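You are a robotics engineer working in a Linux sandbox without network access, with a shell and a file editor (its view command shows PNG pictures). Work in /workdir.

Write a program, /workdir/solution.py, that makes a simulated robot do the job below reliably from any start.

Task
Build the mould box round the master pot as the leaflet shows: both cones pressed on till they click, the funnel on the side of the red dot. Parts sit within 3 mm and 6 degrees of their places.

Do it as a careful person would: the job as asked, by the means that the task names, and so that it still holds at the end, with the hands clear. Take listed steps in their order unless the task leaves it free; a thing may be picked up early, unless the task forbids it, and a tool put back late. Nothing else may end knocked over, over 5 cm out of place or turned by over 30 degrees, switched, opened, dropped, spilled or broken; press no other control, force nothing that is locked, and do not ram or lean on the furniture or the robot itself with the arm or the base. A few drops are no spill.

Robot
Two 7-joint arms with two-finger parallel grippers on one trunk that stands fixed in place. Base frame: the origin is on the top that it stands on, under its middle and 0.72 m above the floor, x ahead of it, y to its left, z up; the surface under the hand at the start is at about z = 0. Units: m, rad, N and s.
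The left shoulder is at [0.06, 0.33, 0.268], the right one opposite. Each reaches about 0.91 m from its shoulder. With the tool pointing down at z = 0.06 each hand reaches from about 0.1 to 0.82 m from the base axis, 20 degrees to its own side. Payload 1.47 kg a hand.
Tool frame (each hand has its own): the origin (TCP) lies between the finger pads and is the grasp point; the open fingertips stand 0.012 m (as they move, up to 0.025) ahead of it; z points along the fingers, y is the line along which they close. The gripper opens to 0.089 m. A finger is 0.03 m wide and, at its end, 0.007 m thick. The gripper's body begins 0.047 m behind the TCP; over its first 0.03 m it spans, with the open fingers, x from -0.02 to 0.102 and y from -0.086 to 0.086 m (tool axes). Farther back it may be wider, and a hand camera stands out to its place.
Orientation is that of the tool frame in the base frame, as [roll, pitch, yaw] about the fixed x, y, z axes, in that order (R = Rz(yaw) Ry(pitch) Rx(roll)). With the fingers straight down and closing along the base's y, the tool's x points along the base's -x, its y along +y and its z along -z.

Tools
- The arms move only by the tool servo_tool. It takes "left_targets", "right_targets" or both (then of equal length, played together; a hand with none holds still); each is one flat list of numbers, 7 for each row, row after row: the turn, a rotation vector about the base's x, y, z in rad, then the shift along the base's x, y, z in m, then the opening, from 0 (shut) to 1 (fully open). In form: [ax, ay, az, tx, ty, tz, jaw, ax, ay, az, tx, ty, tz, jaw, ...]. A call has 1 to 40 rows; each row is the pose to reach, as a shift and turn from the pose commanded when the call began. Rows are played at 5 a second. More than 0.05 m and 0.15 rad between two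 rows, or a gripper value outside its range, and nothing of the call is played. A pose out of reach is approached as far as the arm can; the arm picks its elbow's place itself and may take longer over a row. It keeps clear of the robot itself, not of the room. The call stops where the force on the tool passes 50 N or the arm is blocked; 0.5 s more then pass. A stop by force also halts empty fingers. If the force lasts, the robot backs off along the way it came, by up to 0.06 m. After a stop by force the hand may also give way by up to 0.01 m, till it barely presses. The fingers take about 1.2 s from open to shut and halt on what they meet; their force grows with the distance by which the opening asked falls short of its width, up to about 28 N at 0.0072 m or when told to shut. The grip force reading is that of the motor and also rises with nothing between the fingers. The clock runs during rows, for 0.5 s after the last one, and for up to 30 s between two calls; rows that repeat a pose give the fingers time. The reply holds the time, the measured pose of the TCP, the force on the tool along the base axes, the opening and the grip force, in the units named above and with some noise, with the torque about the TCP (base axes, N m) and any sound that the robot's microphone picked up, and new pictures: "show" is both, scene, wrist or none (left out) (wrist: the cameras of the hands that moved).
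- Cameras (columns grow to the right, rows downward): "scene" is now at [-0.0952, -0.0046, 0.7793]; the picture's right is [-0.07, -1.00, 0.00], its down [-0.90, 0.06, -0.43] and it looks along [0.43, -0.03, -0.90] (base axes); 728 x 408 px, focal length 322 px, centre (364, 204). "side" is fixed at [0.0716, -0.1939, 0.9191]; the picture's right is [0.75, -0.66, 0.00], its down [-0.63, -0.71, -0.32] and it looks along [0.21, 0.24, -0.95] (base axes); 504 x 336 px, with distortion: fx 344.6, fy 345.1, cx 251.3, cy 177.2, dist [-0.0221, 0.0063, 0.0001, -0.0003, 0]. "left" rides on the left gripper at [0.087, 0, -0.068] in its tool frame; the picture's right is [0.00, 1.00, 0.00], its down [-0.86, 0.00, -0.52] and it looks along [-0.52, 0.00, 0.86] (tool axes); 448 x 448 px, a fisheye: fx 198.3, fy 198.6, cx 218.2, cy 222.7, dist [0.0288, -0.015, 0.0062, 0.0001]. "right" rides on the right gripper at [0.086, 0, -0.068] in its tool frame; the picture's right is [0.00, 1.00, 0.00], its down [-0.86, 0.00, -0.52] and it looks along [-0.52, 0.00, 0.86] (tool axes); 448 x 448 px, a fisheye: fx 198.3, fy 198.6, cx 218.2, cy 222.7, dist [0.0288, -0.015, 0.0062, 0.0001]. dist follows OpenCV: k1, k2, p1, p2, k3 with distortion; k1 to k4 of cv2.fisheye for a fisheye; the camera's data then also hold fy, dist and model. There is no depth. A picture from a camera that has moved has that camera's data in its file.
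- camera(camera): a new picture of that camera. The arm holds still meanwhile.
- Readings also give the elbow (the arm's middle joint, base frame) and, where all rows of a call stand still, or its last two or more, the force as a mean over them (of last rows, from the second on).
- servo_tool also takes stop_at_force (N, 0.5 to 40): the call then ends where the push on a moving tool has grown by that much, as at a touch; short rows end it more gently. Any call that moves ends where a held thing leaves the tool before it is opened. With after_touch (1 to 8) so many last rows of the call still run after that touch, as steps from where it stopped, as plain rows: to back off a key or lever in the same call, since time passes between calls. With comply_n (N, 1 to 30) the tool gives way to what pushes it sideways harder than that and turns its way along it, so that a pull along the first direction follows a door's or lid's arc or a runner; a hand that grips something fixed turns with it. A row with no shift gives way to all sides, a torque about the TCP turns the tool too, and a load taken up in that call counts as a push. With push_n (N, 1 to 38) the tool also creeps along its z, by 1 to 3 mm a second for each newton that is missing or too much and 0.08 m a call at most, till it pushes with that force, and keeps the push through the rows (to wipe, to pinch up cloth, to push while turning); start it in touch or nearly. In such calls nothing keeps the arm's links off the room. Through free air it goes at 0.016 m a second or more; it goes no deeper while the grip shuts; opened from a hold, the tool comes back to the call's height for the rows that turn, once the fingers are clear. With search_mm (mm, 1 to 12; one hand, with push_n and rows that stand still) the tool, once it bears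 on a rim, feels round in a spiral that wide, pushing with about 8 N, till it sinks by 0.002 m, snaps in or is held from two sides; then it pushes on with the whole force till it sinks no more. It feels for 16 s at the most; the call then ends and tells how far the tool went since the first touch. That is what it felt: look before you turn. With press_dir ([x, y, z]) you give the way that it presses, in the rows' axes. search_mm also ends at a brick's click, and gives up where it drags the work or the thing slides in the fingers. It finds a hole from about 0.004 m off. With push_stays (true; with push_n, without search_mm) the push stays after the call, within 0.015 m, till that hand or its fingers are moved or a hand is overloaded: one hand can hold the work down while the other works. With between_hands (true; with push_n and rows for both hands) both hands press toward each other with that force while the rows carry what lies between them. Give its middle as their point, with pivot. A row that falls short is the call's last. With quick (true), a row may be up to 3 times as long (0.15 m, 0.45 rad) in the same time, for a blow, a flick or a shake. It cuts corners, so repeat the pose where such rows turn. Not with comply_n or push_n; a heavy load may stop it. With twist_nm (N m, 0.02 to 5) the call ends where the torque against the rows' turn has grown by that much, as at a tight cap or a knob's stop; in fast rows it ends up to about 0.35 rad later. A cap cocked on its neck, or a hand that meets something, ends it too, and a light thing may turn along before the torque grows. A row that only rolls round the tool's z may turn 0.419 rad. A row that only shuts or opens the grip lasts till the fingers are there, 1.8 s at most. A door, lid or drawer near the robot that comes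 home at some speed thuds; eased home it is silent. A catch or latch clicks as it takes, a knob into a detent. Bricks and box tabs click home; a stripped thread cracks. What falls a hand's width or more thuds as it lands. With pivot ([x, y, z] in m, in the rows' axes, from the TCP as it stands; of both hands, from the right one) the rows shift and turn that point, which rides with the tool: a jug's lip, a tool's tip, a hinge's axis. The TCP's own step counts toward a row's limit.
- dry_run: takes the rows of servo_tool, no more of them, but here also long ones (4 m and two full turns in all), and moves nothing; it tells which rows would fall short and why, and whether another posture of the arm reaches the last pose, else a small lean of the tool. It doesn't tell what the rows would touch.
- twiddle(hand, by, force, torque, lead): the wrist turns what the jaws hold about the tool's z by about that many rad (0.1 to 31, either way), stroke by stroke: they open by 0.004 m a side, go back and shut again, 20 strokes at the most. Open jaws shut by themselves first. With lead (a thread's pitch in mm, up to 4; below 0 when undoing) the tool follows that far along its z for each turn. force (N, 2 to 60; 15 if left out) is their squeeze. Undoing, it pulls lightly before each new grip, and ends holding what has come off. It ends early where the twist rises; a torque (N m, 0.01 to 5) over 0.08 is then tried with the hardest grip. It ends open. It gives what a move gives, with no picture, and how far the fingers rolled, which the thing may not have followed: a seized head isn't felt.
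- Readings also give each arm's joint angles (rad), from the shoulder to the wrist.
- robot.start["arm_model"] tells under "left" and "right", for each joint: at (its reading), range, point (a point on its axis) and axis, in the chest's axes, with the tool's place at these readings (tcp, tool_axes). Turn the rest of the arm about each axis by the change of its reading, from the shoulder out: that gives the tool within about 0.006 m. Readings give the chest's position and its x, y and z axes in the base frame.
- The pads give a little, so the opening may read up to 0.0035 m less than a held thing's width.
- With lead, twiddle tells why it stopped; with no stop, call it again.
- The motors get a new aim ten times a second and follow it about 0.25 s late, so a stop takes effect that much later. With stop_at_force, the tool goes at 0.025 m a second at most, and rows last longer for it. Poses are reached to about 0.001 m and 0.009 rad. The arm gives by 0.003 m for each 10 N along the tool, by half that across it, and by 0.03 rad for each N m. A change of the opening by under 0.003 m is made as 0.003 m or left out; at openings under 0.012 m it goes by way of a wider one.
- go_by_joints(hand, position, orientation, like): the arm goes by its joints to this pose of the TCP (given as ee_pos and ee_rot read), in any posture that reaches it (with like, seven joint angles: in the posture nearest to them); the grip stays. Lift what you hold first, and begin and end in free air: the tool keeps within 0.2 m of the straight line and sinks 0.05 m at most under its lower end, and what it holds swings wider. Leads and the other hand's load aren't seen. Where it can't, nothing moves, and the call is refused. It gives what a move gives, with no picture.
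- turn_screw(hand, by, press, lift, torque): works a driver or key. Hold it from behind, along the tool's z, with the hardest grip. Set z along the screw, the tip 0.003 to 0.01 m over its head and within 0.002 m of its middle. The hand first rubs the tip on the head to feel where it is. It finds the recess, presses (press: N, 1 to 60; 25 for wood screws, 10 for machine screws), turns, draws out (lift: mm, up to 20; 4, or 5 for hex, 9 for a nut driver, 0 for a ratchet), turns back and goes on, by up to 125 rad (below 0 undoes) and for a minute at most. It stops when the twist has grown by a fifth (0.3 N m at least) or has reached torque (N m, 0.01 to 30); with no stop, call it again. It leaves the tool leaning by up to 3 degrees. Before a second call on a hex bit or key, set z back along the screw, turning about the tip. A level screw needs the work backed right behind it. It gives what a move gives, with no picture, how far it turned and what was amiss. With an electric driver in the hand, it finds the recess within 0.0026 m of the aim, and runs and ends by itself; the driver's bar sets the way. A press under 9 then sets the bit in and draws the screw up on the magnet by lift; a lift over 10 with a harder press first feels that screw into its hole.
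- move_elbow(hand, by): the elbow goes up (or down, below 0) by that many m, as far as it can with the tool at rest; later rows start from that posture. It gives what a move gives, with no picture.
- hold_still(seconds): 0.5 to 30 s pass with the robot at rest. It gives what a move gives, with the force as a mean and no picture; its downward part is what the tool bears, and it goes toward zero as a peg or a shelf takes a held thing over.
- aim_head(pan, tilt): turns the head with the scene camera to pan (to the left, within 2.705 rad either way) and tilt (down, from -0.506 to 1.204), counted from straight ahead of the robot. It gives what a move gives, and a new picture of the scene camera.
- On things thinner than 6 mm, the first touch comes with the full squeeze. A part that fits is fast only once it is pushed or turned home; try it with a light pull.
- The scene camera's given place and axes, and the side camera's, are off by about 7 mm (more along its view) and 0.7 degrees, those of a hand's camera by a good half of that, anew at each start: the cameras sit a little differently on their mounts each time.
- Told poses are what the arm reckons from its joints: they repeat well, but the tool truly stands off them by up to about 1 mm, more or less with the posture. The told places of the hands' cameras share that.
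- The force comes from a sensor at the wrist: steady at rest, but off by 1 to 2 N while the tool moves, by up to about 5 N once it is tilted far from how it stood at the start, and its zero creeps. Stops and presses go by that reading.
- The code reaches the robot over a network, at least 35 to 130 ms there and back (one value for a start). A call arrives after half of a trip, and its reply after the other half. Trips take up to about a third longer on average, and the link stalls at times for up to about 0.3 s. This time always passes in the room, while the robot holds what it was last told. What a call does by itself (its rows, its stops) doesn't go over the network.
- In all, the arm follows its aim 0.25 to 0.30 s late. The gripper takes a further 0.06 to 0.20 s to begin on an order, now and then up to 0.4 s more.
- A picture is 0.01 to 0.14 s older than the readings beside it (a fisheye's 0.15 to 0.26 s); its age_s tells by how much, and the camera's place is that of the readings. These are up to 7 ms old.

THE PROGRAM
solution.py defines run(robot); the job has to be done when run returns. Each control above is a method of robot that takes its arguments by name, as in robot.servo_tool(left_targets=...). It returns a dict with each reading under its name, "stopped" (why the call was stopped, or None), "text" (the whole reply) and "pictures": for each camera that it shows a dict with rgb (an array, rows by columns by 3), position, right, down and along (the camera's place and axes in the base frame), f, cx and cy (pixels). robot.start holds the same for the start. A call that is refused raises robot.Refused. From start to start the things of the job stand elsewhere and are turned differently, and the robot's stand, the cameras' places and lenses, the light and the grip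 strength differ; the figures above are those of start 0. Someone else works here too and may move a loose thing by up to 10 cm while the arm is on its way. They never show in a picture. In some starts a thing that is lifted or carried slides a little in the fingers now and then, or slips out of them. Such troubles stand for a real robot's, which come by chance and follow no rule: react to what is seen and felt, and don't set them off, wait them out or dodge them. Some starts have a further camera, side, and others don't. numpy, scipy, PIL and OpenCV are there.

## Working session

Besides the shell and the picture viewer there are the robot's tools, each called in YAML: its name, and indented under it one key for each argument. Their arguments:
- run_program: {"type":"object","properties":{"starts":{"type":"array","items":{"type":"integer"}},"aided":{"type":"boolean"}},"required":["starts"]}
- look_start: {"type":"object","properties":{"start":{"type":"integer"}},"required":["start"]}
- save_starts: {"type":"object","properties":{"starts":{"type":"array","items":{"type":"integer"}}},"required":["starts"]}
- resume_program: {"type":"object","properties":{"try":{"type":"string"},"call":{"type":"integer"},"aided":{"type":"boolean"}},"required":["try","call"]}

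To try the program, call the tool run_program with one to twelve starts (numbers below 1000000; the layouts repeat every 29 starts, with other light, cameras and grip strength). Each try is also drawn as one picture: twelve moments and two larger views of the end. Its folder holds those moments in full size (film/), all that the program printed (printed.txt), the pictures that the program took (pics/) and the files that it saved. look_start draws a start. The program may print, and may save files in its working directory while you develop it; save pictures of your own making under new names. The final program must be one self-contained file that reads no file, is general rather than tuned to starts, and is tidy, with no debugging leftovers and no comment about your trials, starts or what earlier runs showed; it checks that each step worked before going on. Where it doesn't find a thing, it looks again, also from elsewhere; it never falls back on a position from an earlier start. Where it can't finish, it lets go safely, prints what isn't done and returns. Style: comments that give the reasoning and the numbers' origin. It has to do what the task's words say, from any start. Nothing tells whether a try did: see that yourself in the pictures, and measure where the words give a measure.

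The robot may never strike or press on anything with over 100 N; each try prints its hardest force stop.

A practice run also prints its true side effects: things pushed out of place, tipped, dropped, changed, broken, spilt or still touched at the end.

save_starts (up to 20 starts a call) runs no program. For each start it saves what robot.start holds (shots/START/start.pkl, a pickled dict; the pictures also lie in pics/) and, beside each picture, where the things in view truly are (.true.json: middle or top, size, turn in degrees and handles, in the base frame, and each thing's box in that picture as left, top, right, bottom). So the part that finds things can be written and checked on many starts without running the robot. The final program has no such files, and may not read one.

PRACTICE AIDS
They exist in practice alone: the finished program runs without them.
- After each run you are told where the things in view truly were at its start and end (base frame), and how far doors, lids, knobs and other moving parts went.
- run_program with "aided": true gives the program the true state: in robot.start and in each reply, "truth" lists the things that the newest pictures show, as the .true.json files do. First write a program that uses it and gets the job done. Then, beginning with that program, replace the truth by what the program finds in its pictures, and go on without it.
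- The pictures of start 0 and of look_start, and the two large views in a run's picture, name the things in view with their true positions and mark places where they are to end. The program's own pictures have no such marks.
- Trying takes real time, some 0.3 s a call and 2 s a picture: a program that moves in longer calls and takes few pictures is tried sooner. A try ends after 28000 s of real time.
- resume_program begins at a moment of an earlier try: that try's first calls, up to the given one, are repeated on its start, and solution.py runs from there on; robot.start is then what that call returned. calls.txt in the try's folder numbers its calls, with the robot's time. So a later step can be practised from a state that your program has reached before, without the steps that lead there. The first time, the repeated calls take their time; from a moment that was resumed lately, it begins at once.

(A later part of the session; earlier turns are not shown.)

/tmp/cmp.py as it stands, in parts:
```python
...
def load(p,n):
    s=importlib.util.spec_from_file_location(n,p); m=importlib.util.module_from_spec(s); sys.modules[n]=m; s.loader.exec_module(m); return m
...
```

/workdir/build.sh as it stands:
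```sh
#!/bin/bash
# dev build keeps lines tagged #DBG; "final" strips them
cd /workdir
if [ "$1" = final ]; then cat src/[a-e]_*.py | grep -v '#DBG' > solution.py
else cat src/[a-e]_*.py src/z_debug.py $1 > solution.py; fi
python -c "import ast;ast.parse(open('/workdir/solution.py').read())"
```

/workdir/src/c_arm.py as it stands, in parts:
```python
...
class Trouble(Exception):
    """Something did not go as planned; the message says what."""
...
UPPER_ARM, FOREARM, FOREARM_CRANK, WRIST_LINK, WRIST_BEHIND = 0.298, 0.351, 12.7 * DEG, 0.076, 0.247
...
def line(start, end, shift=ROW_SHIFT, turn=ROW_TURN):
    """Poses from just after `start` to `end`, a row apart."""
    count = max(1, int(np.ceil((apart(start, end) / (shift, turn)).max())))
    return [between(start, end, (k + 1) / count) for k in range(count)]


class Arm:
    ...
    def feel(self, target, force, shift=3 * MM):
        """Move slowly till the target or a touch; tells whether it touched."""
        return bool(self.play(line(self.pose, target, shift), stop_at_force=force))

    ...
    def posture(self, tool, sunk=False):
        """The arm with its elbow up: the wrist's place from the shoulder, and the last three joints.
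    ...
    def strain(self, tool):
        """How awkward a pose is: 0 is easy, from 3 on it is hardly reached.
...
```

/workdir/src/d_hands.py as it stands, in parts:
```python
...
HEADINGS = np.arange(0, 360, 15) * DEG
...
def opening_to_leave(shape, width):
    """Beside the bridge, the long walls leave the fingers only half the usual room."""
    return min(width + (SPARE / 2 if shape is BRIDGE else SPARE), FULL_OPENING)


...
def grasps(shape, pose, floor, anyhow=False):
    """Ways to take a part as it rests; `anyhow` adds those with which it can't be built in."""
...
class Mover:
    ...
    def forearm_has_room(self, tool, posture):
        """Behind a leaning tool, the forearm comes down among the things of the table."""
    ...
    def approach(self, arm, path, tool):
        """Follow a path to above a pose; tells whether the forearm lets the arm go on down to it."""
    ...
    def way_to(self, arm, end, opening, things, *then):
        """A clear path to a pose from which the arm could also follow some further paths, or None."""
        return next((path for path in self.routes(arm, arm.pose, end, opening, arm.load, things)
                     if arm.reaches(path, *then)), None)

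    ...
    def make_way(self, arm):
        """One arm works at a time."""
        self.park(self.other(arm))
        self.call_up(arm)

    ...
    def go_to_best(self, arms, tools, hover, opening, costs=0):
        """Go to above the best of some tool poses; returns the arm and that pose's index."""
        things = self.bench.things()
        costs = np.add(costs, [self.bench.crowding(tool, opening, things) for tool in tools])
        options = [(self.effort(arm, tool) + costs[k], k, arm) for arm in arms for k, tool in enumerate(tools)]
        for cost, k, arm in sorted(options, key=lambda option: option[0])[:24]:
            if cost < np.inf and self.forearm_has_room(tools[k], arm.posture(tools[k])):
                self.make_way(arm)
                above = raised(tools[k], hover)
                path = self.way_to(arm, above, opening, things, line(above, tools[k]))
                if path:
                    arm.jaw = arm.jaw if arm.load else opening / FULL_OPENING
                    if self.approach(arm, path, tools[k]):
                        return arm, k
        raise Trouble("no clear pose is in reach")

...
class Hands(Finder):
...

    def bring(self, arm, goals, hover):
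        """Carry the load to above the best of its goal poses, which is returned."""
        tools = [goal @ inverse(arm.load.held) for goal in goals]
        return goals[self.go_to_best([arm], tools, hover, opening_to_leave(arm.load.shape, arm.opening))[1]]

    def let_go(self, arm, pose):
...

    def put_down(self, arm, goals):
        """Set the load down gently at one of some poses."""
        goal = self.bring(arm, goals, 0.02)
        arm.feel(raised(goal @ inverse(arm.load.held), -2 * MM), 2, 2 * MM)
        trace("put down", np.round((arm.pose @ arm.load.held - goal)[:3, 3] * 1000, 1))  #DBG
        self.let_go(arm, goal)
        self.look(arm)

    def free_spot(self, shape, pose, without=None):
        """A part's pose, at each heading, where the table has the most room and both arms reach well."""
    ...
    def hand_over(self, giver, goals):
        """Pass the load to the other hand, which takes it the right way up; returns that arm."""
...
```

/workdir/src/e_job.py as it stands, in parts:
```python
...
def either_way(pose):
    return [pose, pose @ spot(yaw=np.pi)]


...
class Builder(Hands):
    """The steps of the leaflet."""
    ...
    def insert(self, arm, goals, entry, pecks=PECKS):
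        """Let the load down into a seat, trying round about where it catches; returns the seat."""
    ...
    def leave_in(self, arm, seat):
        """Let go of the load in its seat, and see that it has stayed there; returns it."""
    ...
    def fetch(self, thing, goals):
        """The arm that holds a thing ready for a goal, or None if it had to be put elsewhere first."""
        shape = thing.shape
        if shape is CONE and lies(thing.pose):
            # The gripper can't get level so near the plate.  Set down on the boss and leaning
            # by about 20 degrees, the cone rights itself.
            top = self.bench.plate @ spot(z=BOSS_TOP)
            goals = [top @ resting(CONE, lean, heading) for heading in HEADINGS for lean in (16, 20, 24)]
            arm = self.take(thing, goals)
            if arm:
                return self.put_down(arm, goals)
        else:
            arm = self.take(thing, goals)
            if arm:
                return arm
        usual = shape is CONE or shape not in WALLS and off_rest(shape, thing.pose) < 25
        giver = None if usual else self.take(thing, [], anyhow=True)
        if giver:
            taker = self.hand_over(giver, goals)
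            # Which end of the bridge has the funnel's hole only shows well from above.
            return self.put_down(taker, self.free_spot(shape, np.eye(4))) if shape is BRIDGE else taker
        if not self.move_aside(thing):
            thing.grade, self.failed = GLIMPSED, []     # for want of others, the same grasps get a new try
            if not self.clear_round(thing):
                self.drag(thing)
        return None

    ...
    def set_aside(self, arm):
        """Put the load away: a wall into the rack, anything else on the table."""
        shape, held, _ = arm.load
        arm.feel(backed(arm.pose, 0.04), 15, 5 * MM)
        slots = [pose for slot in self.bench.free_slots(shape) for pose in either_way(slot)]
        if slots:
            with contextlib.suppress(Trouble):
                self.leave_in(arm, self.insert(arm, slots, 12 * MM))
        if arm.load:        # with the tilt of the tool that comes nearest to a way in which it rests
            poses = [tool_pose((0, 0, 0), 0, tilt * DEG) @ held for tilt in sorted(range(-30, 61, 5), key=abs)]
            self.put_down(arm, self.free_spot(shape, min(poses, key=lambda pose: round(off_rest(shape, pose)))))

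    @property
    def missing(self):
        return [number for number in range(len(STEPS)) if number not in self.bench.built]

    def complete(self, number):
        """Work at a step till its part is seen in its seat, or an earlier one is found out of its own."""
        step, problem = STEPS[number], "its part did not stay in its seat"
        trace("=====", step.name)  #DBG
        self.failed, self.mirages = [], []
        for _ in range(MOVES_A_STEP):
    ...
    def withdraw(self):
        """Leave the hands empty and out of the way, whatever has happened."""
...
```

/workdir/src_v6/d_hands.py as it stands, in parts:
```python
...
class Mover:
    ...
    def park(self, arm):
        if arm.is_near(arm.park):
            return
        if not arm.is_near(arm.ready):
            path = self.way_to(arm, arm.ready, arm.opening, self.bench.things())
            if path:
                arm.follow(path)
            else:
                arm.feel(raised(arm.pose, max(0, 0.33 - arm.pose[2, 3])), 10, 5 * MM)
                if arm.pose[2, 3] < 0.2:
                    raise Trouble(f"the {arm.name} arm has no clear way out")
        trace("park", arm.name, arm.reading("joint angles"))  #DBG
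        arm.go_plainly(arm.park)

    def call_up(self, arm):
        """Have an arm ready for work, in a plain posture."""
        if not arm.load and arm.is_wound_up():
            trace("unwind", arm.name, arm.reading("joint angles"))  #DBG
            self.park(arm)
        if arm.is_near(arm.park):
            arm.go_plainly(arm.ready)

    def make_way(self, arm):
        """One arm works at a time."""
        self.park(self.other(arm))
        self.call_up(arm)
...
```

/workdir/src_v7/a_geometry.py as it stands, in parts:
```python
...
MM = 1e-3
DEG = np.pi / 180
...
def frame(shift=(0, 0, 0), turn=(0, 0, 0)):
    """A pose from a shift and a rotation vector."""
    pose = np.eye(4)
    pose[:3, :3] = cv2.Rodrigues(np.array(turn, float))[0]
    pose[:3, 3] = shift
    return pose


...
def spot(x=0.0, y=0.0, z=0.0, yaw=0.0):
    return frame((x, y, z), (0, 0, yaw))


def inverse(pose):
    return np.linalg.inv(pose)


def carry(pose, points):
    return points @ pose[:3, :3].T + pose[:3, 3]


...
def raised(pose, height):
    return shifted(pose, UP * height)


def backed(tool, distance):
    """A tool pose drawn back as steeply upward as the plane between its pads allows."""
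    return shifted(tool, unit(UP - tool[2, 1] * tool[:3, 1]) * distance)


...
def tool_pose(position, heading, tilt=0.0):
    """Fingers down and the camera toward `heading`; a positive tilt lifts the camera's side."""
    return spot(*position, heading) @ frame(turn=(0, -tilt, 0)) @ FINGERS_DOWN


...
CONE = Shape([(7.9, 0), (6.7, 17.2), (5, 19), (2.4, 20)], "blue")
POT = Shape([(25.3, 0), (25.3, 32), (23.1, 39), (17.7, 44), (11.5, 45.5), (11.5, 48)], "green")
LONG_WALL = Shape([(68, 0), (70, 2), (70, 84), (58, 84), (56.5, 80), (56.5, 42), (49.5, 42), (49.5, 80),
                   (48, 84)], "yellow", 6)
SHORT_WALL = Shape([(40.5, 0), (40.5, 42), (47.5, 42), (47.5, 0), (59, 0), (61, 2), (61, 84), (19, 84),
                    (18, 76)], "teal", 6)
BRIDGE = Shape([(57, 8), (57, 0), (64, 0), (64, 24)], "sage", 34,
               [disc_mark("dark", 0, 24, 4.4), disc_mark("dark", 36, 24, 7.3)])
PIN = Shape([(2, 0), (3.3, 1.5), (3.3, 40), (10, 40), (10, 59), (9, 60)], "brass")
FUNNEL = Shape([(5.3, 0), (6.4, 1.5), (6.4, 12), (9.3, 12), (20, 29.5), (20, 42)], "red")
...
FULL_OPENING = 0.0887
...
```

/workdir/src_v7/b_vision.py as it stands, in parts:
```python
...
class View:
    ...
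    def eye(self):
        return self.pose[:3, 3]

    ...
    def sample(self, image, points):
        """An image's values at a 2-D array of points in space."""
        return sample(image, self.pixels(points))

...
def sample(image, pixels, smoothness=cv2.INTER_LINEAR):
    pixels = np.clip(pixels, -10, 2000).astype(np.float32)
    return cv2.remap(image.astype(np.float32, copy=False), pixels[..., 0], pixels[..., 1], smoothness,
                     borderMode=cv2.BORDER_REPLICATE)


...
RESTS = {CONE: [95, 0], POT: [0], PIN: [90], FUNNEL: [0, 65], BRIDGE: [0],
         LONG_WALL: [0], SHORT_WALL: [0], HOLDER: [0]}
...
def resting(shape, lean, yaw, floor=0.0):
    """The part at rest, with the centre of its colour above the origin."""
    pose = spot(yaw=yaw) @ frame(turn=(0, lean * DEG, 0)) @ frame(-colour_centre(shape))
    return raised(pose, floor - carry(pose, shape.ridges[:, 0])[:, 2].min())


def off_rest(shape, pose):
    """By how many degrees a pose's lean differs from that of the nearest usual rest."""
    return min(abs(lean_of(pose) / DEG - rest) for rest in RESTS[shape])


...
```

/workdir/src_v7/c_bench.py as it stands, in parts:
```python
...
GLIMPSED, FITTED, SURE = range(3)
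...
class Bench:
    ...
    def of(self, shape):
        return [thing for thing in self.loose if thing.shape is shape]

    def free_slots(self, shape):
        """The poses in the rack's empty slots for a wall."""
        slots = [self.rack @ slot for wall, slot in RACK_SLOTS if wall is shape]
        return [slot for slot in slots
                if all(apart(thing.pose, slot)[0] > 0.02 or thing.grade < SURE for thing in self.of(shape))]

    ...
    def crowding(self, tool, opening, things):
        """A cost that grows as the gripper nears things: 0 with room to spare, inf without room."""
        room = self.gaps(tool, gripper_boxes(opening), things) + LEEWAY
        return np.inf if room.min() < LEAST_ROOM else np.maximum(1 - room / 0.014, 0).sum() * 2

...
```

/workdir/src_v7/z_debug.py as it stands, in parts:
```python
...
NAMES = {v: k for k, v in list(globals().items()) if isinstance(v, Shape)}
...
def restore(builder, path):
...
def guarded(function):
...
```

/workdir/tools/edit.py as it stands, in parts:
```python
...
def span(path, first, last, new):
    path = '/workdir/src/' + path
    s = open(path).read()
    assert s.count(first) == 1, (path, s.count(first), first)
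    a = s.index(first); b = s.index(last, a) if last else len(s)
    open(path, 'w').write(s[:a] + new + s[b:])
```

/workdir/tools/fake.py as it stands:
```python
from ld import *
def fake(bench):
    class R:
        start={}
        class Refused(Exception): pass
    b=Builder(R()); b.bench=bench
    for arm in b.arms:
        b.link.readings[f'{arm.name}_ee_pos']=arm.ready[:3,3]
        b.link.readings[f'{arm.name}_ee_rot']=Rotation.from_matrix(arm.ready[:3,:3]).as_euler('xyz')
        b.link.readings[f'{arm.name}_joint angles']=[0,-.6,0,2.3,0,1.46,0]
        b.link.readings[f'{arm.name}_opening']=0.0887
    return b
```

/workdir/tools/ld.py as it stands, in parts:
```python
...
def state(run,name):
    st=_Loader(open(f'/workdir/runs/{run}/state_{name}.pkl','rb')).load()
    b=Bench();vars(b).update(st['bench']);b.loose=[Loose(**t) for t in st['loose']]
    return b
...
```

```bash
cd /workdir && cat > tools/sum.sh <<'E'
#!/bin/bash
# usage: tools/sum.sh 059
cd /workdir; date
for f in runs/$1_start*/log.txt; do echo "${f:5:13} C$(grep -c CAUGHT $f) $(grep -E "TROUBLE|EARLY|WAYOUT|TOUCH|FOREARM|CRASH" $f | sed 's/^[^]]*s\] *//' | cut -c1-60 | sort | uniq -c | tr -s ' ' | tr '\n' ';')"; done | cut -c1-330
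grep -H "reply:" runs/$1_*/log.txt | grep -v "snap\|left the tool" | cut -c6-220
E
chmod +x tools/sum.sh; tools/sum.sh 059
```

```text
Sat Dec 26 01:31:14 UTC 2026
059_start164/ C4  1 TROUBLE it slipped;
059_start165/ C1  1 TROUBLE it slipped;
059_start166/ C2  2 TROUBLE it slipped; 1 TROUBLE the right arm did not get there (stopped in row 31 (;
059_start167/ C3 
059_start168/ C9  1 FOREARM right [16. 20.] [ 306. -154. 146.] [-0.716 1.532 ; 1 TROUBLE it slipped; 1 TROUBLE misfit it would not go in;
059_start169/ C2 
059_start170/ C0  1 TROUBLE it slipped;
059_start171/ C1  1 TROUBLE it slipped;
059_start172/ C2 
059_start173/ C0  1 TROUBLE it has shifted in the fingers; 1 TROUBLE it slipped;
059_start174/ C0  1 TROUBLE it slipped; 11 TROUBLE no clear pose is in reach; 1 WAYOUT [208 306 330] x[-0.83 -0.51 -0.23] z[ 0.44 -0.34 -0.8;
059_start175/ C0 
059_start166/log.txt:[401 536s]    reply: stopped in row 31 (right hand): the arm was blocked (arm near the robot's body); the commanded pose is now the measured one {}
059_start168/log.txt:[113 171s]    reply: None {'right hand out of reach, approached as far as the arm can': 'row 1'}
059_start174/log.txt:[431 568s]    reply: None {'left hand out of reach, approached as far as the arm can': 'row 8 (row 8: the arm is stretched; short by 0.005 m and 0.0 rad)'}
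059_start174/log.txt:[435 571s]    reply: None {'left hand out of reach, approached as far as the arm can': 'row 1 (row 1: the arm is stretched; short by 0.005 m and 0.0 rad)'}
059_start174/log.txt:[439 574s]    reply: None {'left hand out of reach, approached as far as the arm can': 'row 1 (row 1: the arm is stretched; short by 0.005 m and 0.0 rad)'}
059_start174/log.txt:[443 576s]    reply: None {'left hand out of reach, approached as far as the arm can': 'row 1 (row 1: the arm is stretched; short by 0.005 m and 0.0 rad)'}
059_start174/log.txt:[447 579s]    reply: None {'left hand out of reach, approached as far as the arm can': 'row 1 (row 1: the arm is stretched; short by 0.005 m and 0.0 rad)'}
059_start174/log.txt:[451 582s]    reply: None {'left hand out of reach, approached as far as the arm can': 'row 1 (row 1: the arm is stretched; short by 0.005 m and 0.0 rad)'}
059_start174/log.txt:[455 585s]    reply: None {'left hand out of reach, approached as far as the arm can': 'row 1 (row 1: the arm is stretched; short by 0.005 m and 0.0 rad)'}
059_start174/log.txt:[459 588s]    reply: None {'left hand out of reach, approached as far as the arm can': 'row 1 (row 1: the arm is stretched; short by 0.005 m and 0.0 rad)'}
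059_start174/log.txt:[463 596s]    reply: None {'left hand out of reach, approached as far as the arm can': 'row 1 (row 1: the arm is stretched; short by 0.005 m and 0.0 rad)'}
059_start174/log.txt:[466 618s]    reply: None {'left hand out of reach, approached as far as the arm can': "row 16 (row 16: the arm would meet the robot's body; short by 0.003 m and 0.0 rad)"}
059_start174/log.txt:[467 619s]    reply: None {'heard': 'thud'}
```

```bash
cd /workdir && n=$(grep -n "===== the bridge" runs/059_start174/log.txt | cut -d: -f1); tail -n +$n runs/059_start174/log.txt | cut -c1-250 | awk 'NR<48 || /46[3-9] |47[0-9] /'
```

```text
[309 396s] ===== the bridge
[313 404s]    fit sure: x [ 0.  -0.  -0.  -0.  -0.  -0.1] swell -0.2 merit 0.87 n 124
[313 404s] map HOLDER[ 314 -269] l0 y180 g1 | BRIDGE[138 -78] l0 y133 g2 e[0 0 0] | PIN[ 281 -202] l90 y-27 g1 e[0 0 0] ; all: BFHP
[313 404s]    126 picks
[315 404s] plan right pick [138 -78  31] h-47 t-0 open 50 place [337   0 103] h91 t-0 refused 0
[319 414s]    fit found: x [ 0.4  0.2 -0.  -0.   0.   1.5] swell -0.1 merit 0.79 n 134
[326 424s] gripped 34.1 of 34; off [-0.3  0.2 -0.4] F [-0.6  0.5  0.1]
[327 425s]    reply: stopped in row 3 (right hand): the held thing left the tool; the commanded pose is now the measured one {}
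[327 425s] TROUBLE it slipped
[330 430s] map BRIDGE[172 -57] l0 y135 g0 ; all: BFHP
[335 441s]    fit sure: x [ 0.3 -1.4  0.   0.  -0.   0.8] swell 0.3 merit 0.32 n 128
[335 441s] map BRIDGE[157 -57] l0 y-45 g1 e[-7  0 -5] | HOLDER[ 312 -270] l0 y180 g1 ; all: BFHP
[347 456s]    tumbled: [0.61 0.21 0.32 0.21 0.38 0.32] [155 -65  17] x[-0.71  0.71  0.  ] z[0.71 0.71 0.  ]
[347 456s]    fit tumbled: x [  0.3   0.4  -4.5  -9.2 -31.4  -7.5] swell -0.3 merit 0.61 n 489
[347 456s] map BRIDGE[164 -57] l90 y45 g2 e[0 0 0] ; all: BFHP
[347 456s]    0 picks
[347 456s] no plan: refused 0
[347 456s]    234 picks
[348 456s] plan right pick [152 -40  33] h-45 t0 open 32 place None refused 0
[351 465s]    fit found: x [ 0.3 -0.2  0.   0.  -0.  -0.3] swell -0.1 merit 0.75 n 95
[358 475s] gripped 16.1 of 16; off [-0.1 -0.6 -0.9] F [-0.5  0.1 -0.2]
[359 476s]    route vias 1 rows 34 top 0.240
[363 488s] meeting [330   0 240] x[0.35 0.61 0.71] z[-0.36  0.79 -0.5 ] [330  38 270] x[-0.83 -0.52 -0.22] z[ 0.43 -0.33 -0.84]
[368 497s]    fit handed: x [ 0.2  0.5 -0.4 -4.2 -6.7 -6.4] swell 0.2 merit 0.58 n 201
[372 503s] gripped 34.1 of 34; off [ 0.1 -0.2  0.3] F [ 0.   0.3 -0.2]
[375 508s] TROUBLE no clear pose is in reach
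[378 509s] map BRIDGE[194  85] l0 y100 g0 ; all: BFHP
[382 514s] map  ; all: BFHP
[383 516s] TROUBLE no clear pose is in reach
[386 518s] map  ; all: BFHP
[390 522s] map  ; all: BFHP
[391 525s] TROUBLE no clear pose is in reach
[394 526s] map  ; all: BFHP
[398 531s] map  ; all: BFHP
[399 533s] TROUBLE no clear pose is in reach
[402 535s] map  ; all: BFHP
[406 539s] map  ; all: BFHP
[407 542s] TROUBLE no clear pose is in reach
[410 544s] map  ; all: BFHP
[414 548s] map  ; all: BFHP
[415 550s] TROUBLE no clear pose is in reach
[418 552s] map  ; all: BFHP
[422 556s] map  ; all: BFHP
[423 559s] TROUBLE no clear pose is in reach
[426 561s] map  ; all: BFHP
[430 565s] map  ; all: BFHP
[431 568s]    reply: None {'left hand out of reach, approached as far as the arm can': 'row 8 (row 8: the arm is stretched; short by 0.005 m and 0.0 rad)'}
[463 596s]    reply: None {'left hand out of reach, approached as far as the arm can': 'row 1 (row 1: the arm is stretched; short by 0.005 m and 0.0 rad)'}
[466 618s]    reply: None {'left hand out of reach, approached as far as the arm can': "row 16 (row 16: the arm would meet the robot's body; short by 0.003 m and 0.0 rad)"}
[467 619s]    reply: None {'heard': 'thud'}
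[469 621s] WAYOUT [208 306 330] x[-0.83 -0.51 -0.23] z[ 0.44 -0.34 -0.83]
[470 622s] park left [ 0.482 -1.836 -0.278  2.8   -0.162  1.587 -2.231]
[471 626s] SPENT {'servo_tool': 482, 'n_servo_tool': 336, 'go_by_joints': 22, 'n_go_by_joints': 8, 'camera': 78, 'n_camera': 76, 'dry_run': 26, 'n_dry_run': 51} cpu 31 real 643
```

```bash
cd /workdir && python3 - <<'E'
from tools.edit import *
sub('e_job.py','''        if giver:
            taker = self.hand_over(giver, goals)
            # Which end of the bridge has the funnel's hole only shows well from above.
            return self.put_down(taker, self.free_spot(shape, np.eye(4))) if shape is BRIDGE else taker
''','''        if giver and shape is BRIDGE:       # which end has the funnel's hole only shows well from above
            spots = self.free_spot(shape, np.eye(4))
            return self.put_down(self.hand_over(giver, spots), spots)
        if giver:
            return self.hand_over(giver, goals)
''')
span('e_job.py','''        arm.feel(backed(arm.pose, 0.04), 15, 5 * MM)
        slots =''','''    @property
    def missing''','''        if arm.pose[2, 3] < 0.2:
            arm.feel(backed(arm.pose, 0.04), 15, 5 * MM)
        slots = [pose for slot in self.bench.free_slots(shape) for pose in either_way(slot)]
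        if slots:
            with contextlib.suppress(Trouble):
                self.leave_in(arm, self.insert(arm, slots, 12 * MM))
        if arm.load:
            # It is best put down nearly as it rests; where the fingers reach lower, it falls the last 8 mm.
            goals, costs = [], []
            for tilt, fall in itertools.product(range(-30, 61, 10), (0, 8 * MM)):
                pose = tool_pose((0, 0, 0), 0, tilt * DEG) @ held
                goals += [raised(goal, fall) for goal in self.free_spot(shape, pose)]
                costs += [off_rest(shape, pose) / 2 + abs(tilt) / 50 + fall / MM] * len(HEADINGS)
            self.put_down(arm, goals, costs)

''')
sub('d_hands.py','''    def bring(self, arm, goals, hover):
        """Carry the load to above the best of its goal poses, which is returned."""
        tools = [goal @ inverse(arm.load.held) for goal in goals]
        return goals[self.go_to_best([arm], tools, hover, opening_to_leave(arm.load.shape, arm.opening))[1]]
''','''    def bring(self, arm, goals, hover, costs=0):
        """Carry the load to above the best of its goal poses, which is returned."""
        tools = [goal @ inverse(arm.load.held) for goal in goals]
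        return goals[self.go_to_best([arm], tools, hover, opening_to_leave(arm.load.shape, arm.opening), costs)[1]]
''')
sub('d_hands.py','''    def put_down(self, arm, goals):
        """Set the load down gently at one of some poses."""
        goal = self.bring(arm, goals, 0.02)
''','''    def put_down(self, arm, goals, costs=0):
        """Set the load down gently at one of some poses."""
        goal = self.bring(arm, goals, 0.02, costs)
''')
span('d_hands.py','''        for cost, k, arm in sorted(options, key=lambda option: option[0])[:24]:''','''        raise Trouble("no clear pose is in reach")''','''        roomy = ((k, arm) for cost, k, arm in sorted(options, key=lambda option: option[0])
                 if cost < np.inf and self.forearm_has_room(tools[k], arm.posture(tools[k])))
        for k, arm in itertools.islice(roomy, 24):
            self.make_way(arm)
            above = raised(tools[k], hover)
            path = self.way_to(arm, above, opening, things, line(above, tools[k]))
            if path:
                arm.jaw = arm.jaw if arm.load else opening / FULL_OPENING
                if self.approach(arm, path, tools[k]):
                    return arm, k
''')
E
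grep -n "RESTS = " -A3 src/b_vision.py
cat > exp/d4.py <<'E'
def run(robot):
    b = Builder(robot)
    restore(b, "/workdir/runs/059_start174/state_built7.pkl")
    for arm in b.arms:
        arm.aim = None
        arm.jaw = 1.0
    for t in b.bench.of(BRIDGE):
        t.pose, t.grade = spot(0.164, -0.057, 0, 2.3), GLIMPSED
    b.bench.tumbled.add(BRIDGE)
    try:
        b.complete(7)
    except Trouble as t:
        print("stopped", t)
    b.withdraw()
    print(b.missing)
run = guarded(run)
E
./build.sh exp/d4.py
```

```text
375:RESTS = {CONE: [95, 0], POT: [0], PIN: [90], FUNNEL: [0, 65], BRIDGE: [0],
376-         LONG_WALL: [0], SHORT_WALL: [0], HOLDER: [0]}
377-AREAS = {CONE: (0.4, 8), POT: (6, 45), PIN: (0.5, 9), FUNNEL: (3.5, 25), BRIDGE: (8, 80),
378-         LONG_WALL: (7, 250), SHORT_WALL: (7, 250), HOLDER: (10, 70)}
```

resume_program:
  try: "059_start174"
  call: 347
  aided: true

```text
start 174: the program ran to its end; ended at 632 s after 107 calls; force stops 0; side effects: none; picture: runs/060_start174/film.png
truly, at the start (base frame, m): master pot middle [0.454, -0.089, 0.024], turned 87.0 degrees; long wall middle [0.257, 0.215, 0.046], turned -90.0 degrees; short wall middle [0.367, 0.215, 0.046], turned -90.0 degrees; long wall middle [0.312, 0.215, 0.046], turned -90.0 degrees; short wall middle [0.422, 0.215, 0.046], turned -90.0 degrees; pouring bridge middle [0.138, -0.078, 0.012], turned 133.0 degrees; weight pin middle [0.281, -0.202, 0.01], turned 63.0 degrees; small funnel middle [0.253, -0.311, 0.021], turned -108.0 degrees; register cone middle [0.308, -0.133, 0.007], turned 166.0 degrees; register cone middle [0.39, -0.147, 0.007], turned 33.0 degrees; mould box leaflet middle [0.635, -0.001, 0.128], turned -91.0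 degrees
truly, at the end (base frame, m): master pot middle [0.336, 0.0, 0.04], turned 101.0 degrees; long wall middle [0.293, 0.0, 0.046], turned -90.0 degrees; short wall middle [0.337, -0.053, 0.046], turned -180.0 degrees; long wall middle [0.381, 0.0, 0.046], turned -90.0 degrees; short wall middle [0.337, 0.053, 0.046], turned 180.0 degrees; pouring bridge middle [0.336, 0.0, 0.084], turned -90.0 degrees; weight pin middle [0.281, -0.202, 0.01], turned 63.0 degrees; small funnel middle [0.253, -0.311, 0.021], turned -108.0 degrees; register cone middle [0.364, -0.036, 0.026], turned -49.0 degrees; register cone middle [0.31, 0.036, 0.026], turned -49.0 degrees
[8, 9]
finished, real 480s
```

```bash
cd /workdir && cut -c1-200 runs/060_start174/log.txt | grep -v "fit held\|fit plate" | head -50
```

```text
[309 457s] ===== the bridge
[313 463s] map FUNNEL[ 254 -311] l0 y15 g1 e[1 0 0] | BRIDGE[161 -51] l0 y136 g0 | PIN[ 281 -202] l90 y-26 g1 e[0 0 0] | HOLDER[ 312 -269] l0 y-180 g1 ; all: BFHP
[325 479s]    tumbled: [0.65 0.24 0.52 0.25 0.42 0.21 0.28 0.2 ] [156 -66  17] x[-0.71  0.7   0.01] z[0.7  0.71 0.  ]
[325 479s]    fit tumbled: x [  0.7   0.5  -5.2  -9.1 -41.8   1.4] swell -0.2 merit 0.65 n 416
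[325 479s] map BRIDGE[164 -57] l90 y45 g2 e[0 0 0] ; all: BFHP
[325 479s]    0 picks
[325 479s] no plan: refused 0
[325 479s]    238 picks
[326 479s] plan right pick [153 -40  33] h-45 t0 open 32 place None refused 0
[329 487s]    fit found: x [-0.1  0.1 -0.  -0.  -0.  -1.3] swell -0.1 merit 0.79 n 71
[336 497s] gripped 16.1 of 16; off [0.2 0.1 0.6] F [-0.7  0.4  0. ]
[337 498s]    route vias 1 rows 34 top 0.240
[341 510s] meeting [330   0 240] x[0.35 0.61 0.71] z[-0.36  0.79 -0.5 ] [332  45 278] x[-0.63 -0.6  -0.49] z[ 0.69 -0.13 -0.72]
[346 521s]    fit handed: x [  0.1  -0.1  -0.3  -5.8 -19.4 -26.4] swell 0.2 merit 0.53 n 201
[353 530s] gripped 34.3 of 34; off [-0.1 -0.3  0.1] F [0.2 1.  0.2]
[358 539s] park right [ 0.157 -0.613 -0.115  2.29  -0.061  1.463  0.068]
[359 543s]    route vias 1 rows 33 top 0.277
[361 549s]    reply: stopped in row 25 (left hand): the held thing left the tool; the commanded pose is now the measured one {'heard': 'thud'}
[361 549s] TROUBLE it slipped
[364 551s]    fit sure: x [-0.   0.1 -0.   0.   0.  -0. ] swell -0.1 merit 0.80 n 135
[364 551s] map BRIDGE[ 437 -246] l0 y-87 g1 e[0 2 0] ; all: BFHP
[368 557s]    fit sure: x [ 0. -0. -0.  0.  0. -0.] swell -0.2 merit 0.91 n 124
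[368 557s] map BRIDGE[ 439 -247] l0 y-87 g1 e[2 1 0] | FUNNEL[ 254 -313] l0 y1 g1 e[ 1 -2  0] | HOLDER[ 314 -271] l0 y-179 g1 ; all: BFHP
[370 564s] park left [ 0.485 -0.665 -0.339  2.292 -0.209  1.485  0.23 ]
[384 586s]    tumbled: [0.32 0.6  0.56 0.31 0.6  0.34 0.29 0.29] [ 437.5 -247.3   -0.1] yaw-87.1 lean0.9
[384 586s]    fit tumbled: x [-1.5 -0.7 -0.1  4.9 14.3 -9.5] swell -0.1 merit 0.71 n 522
[384 586s] map BRIDGE[ 438 -247] l1 y-87 g2 e[1 1 0] ; all: BFHP
[384 586s]    214 picks
[386 586s] plan right pick [ 438 -247   31] h-87 t0 open 50 place [337   0 103] h-89 t0 refused 0
[389 596s]    fit found: x [-0.4  0.  -0.   0.  -0.   2. ] swell -0.1 merit 0.80 n 134
[396 606s] gripped 34.1 of 34; off [ 0.7 -0.1  0.4] F [-1.   0.2 -0.5]
[397 608s]    route vias 0 rows 12 top 0.136
[408 620s] DEPTH BRIDGE 3 N [-0.1  0.3  0.6]
[413 624s]    fit seated: x [-0.7  0.  -0.1 -1.4  0.7 -6.2] swell 0.2 merit 0.84 n 134
[413 624s]    foot [-0.  -0.3 -0.1 -0.  -1.1  0. ] 1
[413 624s] CHECKPOINT built8 real 474s
[415 629s] park right [ 0.215 -0.623 -0.152  2.295 -0.091  1.463  0.098]
[416 632s] SPENT {'dry_run': 12, 'n_dry_run': 18, 'servo_tool': 113, 'n_servo_tool': 68, 'camera': 14, 'n_camera': 16, 'go_by_joints': 15, 'n_go_by_joints': 5} cpu 15 real 480
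```

```bash
cd /workdir && ./build.sh exp/full.py && cat > /tmp/p.py <<'E'
import sys; sys.path[:0]=['/workdir/tools']
from fake import *
import random
random.seed(1)
b=fake(state('059_start174','built3')); bench=b.bench
things=bench.things()
for shape in (BRIDGE,LONG_WALL,SHORT_WALL,PIN,FUNNEL,POT,CONE):
    helds=[(inverse(g.tool),g.width) for g in grasps(shape,np.eye(4),-1)]
    for pose in (resting(shape,RESTS[shape][0],0), resting(shape,180,0), frame(turn=(np.pi/2,0,0))):
        pose=raised(pose,-carry(pose,shape.ridges[:,0])[:,2].min())
        helds+=[(inverse(g.tool)@pose,g.width) for g in grasps(shape,pose,0,True)]
    out=[]
    for held,width in random.sample(helds,4):
        t0=time.time()
        best=(np.inf,)
        for tilt,fall in itertools.product(range(-30,61,10),(0,8*MM)):
            pose=tool_pose((0,0,0),0,tilt*DEG)@held
            for goal in b.free_spot(shape,pose):
                tool=raised(goal,fall)@inverse(held); arm=b.arms[0]
                c=off_rest(shape,pose)/2+abs(tilt)/50+fall/MM+bench.crowding(tool,opening_to_leave(shape,width),things)+arm.strain(tool)
                if c<best[0] and b.forearm_has_room(tool,arm.posture(tool)): best=(round(float(c),1),tilt,fall,round(off_rest(shape,pose)))
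        out.append((best,round(time.time()-t0,1)))
    print(NAMES[shape],out)
E
python3 /tmp/p.py
```

```text
BRIDGE [((5.7, -30, 0, 5), 0.4), ((48.1, -30, 0, 90), 0.4), ((9.5, -20, 0, 5), 0.4), ((5.3, -20, 0, 5), 0.4)]
LONG_WALL [((9.1, -20, 0, 5), 0.4), ((50.5, 60, 0, 95), 0.4), ((46.6, 50, 0, 90), 0.4), ((55.6, 60, 0, 105), 0.4)]
SHORT_WALL [((62.5, 60, 0, 120), 0.4), ((49.9, 60, 0, 95), 0.4), ((7.6, 30, 0, 5), 0.4), ((9.2, 0, 0, 0), 0.4)]
PIN [((18.1, -30, 0, 35), 0.6), ((15.2, 40, 0, 25), 0.6), ((8.9, -30, 0, 15), 0.7), ((10.9, 60, 0, 15), 0.6)]
FUNNEL [((0.5, 20, 0, 0), 0.7), ((2.9, -20, 0, 5), 0.7), ((28.1, 60, 0.008, 30), 0.7), ((2.7, -10, 0, 5), 0.7)]
POT [((58.4, 60, 0, 105), 0.8), ((18.0, 60, 0, 30), 0.7), ((2.9, -20, 0, 5), 0.7), ((53.1, -30, 0, 105), 0.7)]
CONE [((2.7, 0, 0, 0), 0.9), ((10.2, -10, 0, 15), 0.8), ((2.2, -10, 0, 0), 0.9), ((4.0, 10, 0, 5), 0.8)]
```

```bash
cd /workdir && python3 - <<'E'
from tools.edit import *
span('e_job.py','''            # It is best put down nearly as it rests;''','''    @property
    def missing''','''            # The lower its middle, the less it can tumble.  Where the fingers reach lower, it falls 8 mm.
            goals = [raised(goal, fall) for tilt in range(-30, 61, 5) for fall in (0, 8 * MM)
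                     for goal in self.free_spot(shape, tool_pose((0, 0, 0), 0, tilt * DEG) @ held)]
            self.put_down(arm, goals, [carry(goal, shape.middle)[2] / MM for goal in goals])

''')
E
./build.sh exp/full.py; grep -n "off_rest" src/*.py; grep -B12 -A10 "arm was blocked" runs/059_start166/log.txt | grep -v "dry:" | cut -c1-200; grep -A60 "===== the second long wall" runs/059_start168/log.txt | grep -E "plan|DEPTH|regrip|=====|held" | cut -c1-150 | head -30
```

```text
src/b_vision.py:392:def off_rest(shape, pose):
src/e_job.py:288:        usual = shape is CONE or shape not in WALLS and off_rest(shape, thing.pose) < 25
[387 502s] park left [-0.002 -0.611  0.003  2.293 -0.002  1.459  0.   ]
[389 508s] park right [-0.002 -0.611  0.003  2.293 -0.002  1.459  0.002]
[391 513s] no plan: refused 8
[391 513s]    596 picks
[396 513s] park left [ 0.    -0.611  0.003  2.293 -0.002  1.459 -0.002]
[400 528s] plan right pick [ 168 -260   40] h-90 t45 open 50 place [ 424 -261   40] h-75 t45 refused 1
[401 536s]    reply: stopped in row 31 (right hand): the arm was blocked (arm near the robot's body); the commanded pose is now the measured one {}
[401 536s] TROUBLE the right arm did not get there (stopped in row 31 (right hand): the arm was blocked (arm near the robot's body); the commanded pose is now the measured one)
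[404 537s] map  ; all: BFHP
[404 537s]    14 picks
[411 547s] park right [ 0.276 -0.627 -0.195  2.292 -0.115  1.468  0.134]
[233 327s] ===== the second long wall
[257 346s] plan right pick [157 259  86] h-90 t-15 open 22 place [193  43  86] h-90 t-15 refused 4
[272 369s]    fit held: x [-1.1 -0.5 -0.3  0.  -0.1  4.1 -0. ] swell -0.2 merit 0.52 n 108
[275 371s]    fit held: x [-2.3 -0.3  1.1 -3.3  0.   3.   0. ] swell -0.1 merit 0.52 n 108
[279 376s] DEPTH LONG_WALL 3 N [-0.1  0.3 10.5]
[280 377s] DEPTH LONG_WALL 10 N [ 0.3 -0.6  7.8]
[283 378s]    fit held: x [-0.2 -0.3  0.  -3.4 -0.   1.7 -5.3] swell -0.5 merit 0.55 n 105
[287 382s] DEPTH LONG_WALL 3 N [ 0.2  0.7 13.5]
[288 384s] DEPTH LONG_WALL 10 N [0.3 0.5 7.1]
[291 385s]    fit held: x [-2.4 -0.2  2.7  4.6  0.5  3.   0. ] swell -0.1 merit 0.53 n 108
[295 390s] DEPTH LONG_WALL 3 N [0.3 0.4 4.6]
[296 391s] DEPTH LONG_WALL 10 N [0.3 0.4 4.6]
[299 393s]    fit held: x [-2.2 -0.2  1.   1.2 -0.5  2.6  0. ] swell -0.0 merit 0.51 n 108
[303 397s] DEPTH LONG_WALL 3 N [0.1 0.7 9.6]
[304 398s] DEPTH LONG_WALL 10 N [0.3 1.  6.5]
[307 400s]    fit held: x [-0.6 -0.2  0.7  8.6 -0.1 -1.8  0. ] swell -0.2 merit 0.57 n 106
[311 404s] DEPTH LONG_WALL 3 N [-0.3  1.   6.5]
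[312 405s] DEPTH LONG_WALL 10 N [-0.2  1.3  6.6]
[317 416s] regrip [-0.4 -0.3  0.9]
[326 427s]    fit held: x [-2.6 -1.   1.8  8.4  0.5 10.   0. ] swell -0.2 merit 0.49 n 109
[329 430s]    fit held: x [-2.  -0.3  1.3 -1.2  0.2  3.3  0. ] swell -0.1 merit 0.51 n 108
```

```bash
cd /workdir && cat > exp/d5.py <<'E'
def run(robot):
    print(robot.start["text"])
    r = robot.hold_still(seconds=1)
    print(r["text"])
    r = robot.aim_head(pan=-0.9, tilt=1.1)
    cv2.imwrite("head.png", r["pictures"]["scene"]["rgb"][..., ::-1])
    r = robot.camera(camera="right")
    cv2.imwrite("hand.png", r["pictures"]["right"]["rgb"][..., ::-1])
E
./build.sh exp/d5.py; sed -n 396,404p runs/059_start166/calls.txt
```

```text
396 522.4 s dry_run
397 525.4 s go_by_joints
398 528.2 s go_by_joints
399 528.3 s dry_run
400 528.5 s dry_run
401 535.7 s servo_tool
402 536.5 s servo_tool
403 537.3 s servo_tool
404 537.4 s camera
```

resume_program:
  try: "059_start166"
  call: 401
  aided: true

```text
start 166: the program ran to its end; ended at 539 s after 3 calls; force stops 0; side effects: none; picture: runs/061_start166/film.png
truly, at the start (base frame, m): master pot middle [0.428, 0.037, 0.024], turned -35.0 degrees; long wall middle [0.207, 0.215, 0.046], turned -90.0 degrees; short wall middle [0.317, 0.215, 0.046], turned -90.0 degrees; long wall middle [0.262, 0.215, 0.046], turned -90.0 degrees; short wall middle [0.372, 0.215, 0.046], turned -90.0 degrees; pouring bridge middle [0.168, -0.322, 0.012], turned -90.0 degrees; weight pin middle [0.115, 0.032, 0.01], turned -46.0 degrees; small funnel middle [0.177, -0.167, 0.021], turned 4.0 degrees; register cone middle [0.153, 0.18, 0.007], turned 146.0 degrees; register cone middle [0.446, -0.047, 0.007], turned 152.0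 degrees; mould box leaflet middle [0.58, 0.009, 0.128], turned -90.0 degrees
truly, at the end (base frame, m): master pot middle [0.286, 0.0, 0.04], turned -19.0 degrees; long wall middle [0.243, 0.0, 0.046], turned -90.0 degrees; short wall middle [0.287, -0.053, 0.046], turned -180.0 degrees; long wall middle [0.331, 0.0, 0.046], turned -90.0 degrees; short wall middle [0.287, 0.053, 0.046], turned 180.0 degrees; pouring bridge middle [0.168, -0.322, 0.012], turned -90.0 degrees; weight pin middle [0.115, 0.032, 0.01], turned -46.0 degrees; small funnel middle [0.177, -0.167, 0.021], turned 4.0 degrees; register cone middle [0.26, 0.036, 0.026], turned -50.0 degrees; register cone middle [0.314, -0.036, 0.026], turned -39.0 degrees; sliding pin middle [0.217, -0.515, 0.016], turned -91.0 degrees; sliding pin middle [0.277, -0.515, 0.016], turned -83.0 degrees; sliding pin middle [0.217, -0.57, 0.016], turned -95.0 degrees; votive mould middle [0.367, -0.54, 0.025], turned 90.0 degrees; sliding pin middle [0.277, -0.57, 0.016], turned -87.0 degrees
time_s: 535.7
left_ee_pos: [-0.0303, 0.8401, 0.3398]
left_ee_rot: [3.138, 0.001, 1.747]
left_force: [-0.5, 0.4, -0.1]
left_ft_torque: [-0.08, -0.08, -0.02]
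left_opening: 0.0889
left_grip_force: 0.0
left_joint angles: [-1.742, 0.141, -0.005, 1.55, 0.003, 1.454, -0.002]
left_elbow: [0.044, 0.4219, 0.5509]
right_ee_pos: [0.202, -0.2334, 0.2002]
right_ee_rot: [-3.133, -0.779, -1.574]
right_force: [0.0, -0.8, 0.8]
right_ft_torque: [0.19, 0.0, 0.0]
right_opening: 0.05
right_grip_force: 0.0
right_joint angles: [-0.131, -1.049, 1.098, 2.634, 0.19, 1.614, 1.983]
right_elbow: [-0.1739, -0.252, 0.4349]
right joints allow a turn about the tool's z of: [0.698, -5.934]
chest position: [-0.0001, -0.0001, 0.2679]
chest axes: [[1.0, 0.0, 0.0], [0.0, 1.0, 0.0], [0.0, 0.0, 1.0]]
head pan, tilt: [-0.026, 1.065]
stops so far: 1
stopped in row 31 (right hand): the arm was blocked (arm near the robot's body); the commanded pose is now the measured one
time_s: 537.2
left_ee_pos: [-0.0303, 0.8402, 0.3398]
left_ee_rot: [3.138, 0.001, 1.747]
left_force: [-0.5, 0.5, -0.1]
left_mean force: [-0.46, 0.39, -0.04]
left_ft_torque: [-0.09, -0.07, -0.02]
left_opening: 0.0889
left_grip_force: 0.0
left_joint angles: [-1.742, 0.141, -0.005, 1.548, 0.003, 1.454, -0.002]
left_elbow: [0.044, 0.4219, 0.5509]
right_ee_pos: [0.2022, -0.2326, 0.2004]
right_ee_rot: [-3.131, -0.779, -1.574]
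right_force: [0.1, -0.8, 1.0]
right_mean force: [-0.02, -0.79, 0.88]
right_ft_torque: [0.21, 0.02, -0.01]
right_opening: 0.05
right_grip_force: 0.0
right_joint angles: [-0.133, -1.049, 1.1, 2.632, 0.19, 1.614, 1.983]
right_elbow: [-0.1739, -0.252, 0.4349]
chest position: [0.0, 0.0, 0.2679]
chest axes: [[1.0, 0.0, 0.0], [0.0, 1.0, 0.0], [0.0, 0.0, 1.0]]
head pan, tilt: [-0.026, 1.065]
stops so far: 1
```

```bash
cd /workdir && cp -r src src_v8 && ls && wc -l src/*.py && cat build.sh && ls runs/061_start166
```

```text
build.sh
exp
pics
runs
shots
solution.py
src
src_v1
src_v2
src_v3
src_v4
src_v5
src_v6
src_v7
src_v8
start0
tools
view
   374 src/a_geometry.py
   527 src/b_vision.py
   244 src/c_arm.py
   155 src/c_bench.py
   644 src/d_hands.py
   455 src/e_job.py
   167 src/z_debug.py
  2566 total
#!/bin/bash
# dev build keeps lines tagged #DBG; "final" strips them
cd /workdir
if [ "$1" = final ]; then cat src/[a-e]_*.py | grep -v '#DBG' > solution.py
else cat src/[a-e]_*.py src/z_debug.py $1 > solution.py; fi
python -c "import ast;ast.parse(open('/workdir/solution.py').read())"
calls.txt
film
film.png
hand.png
head.png
pics
printed.txt
solution.py
```

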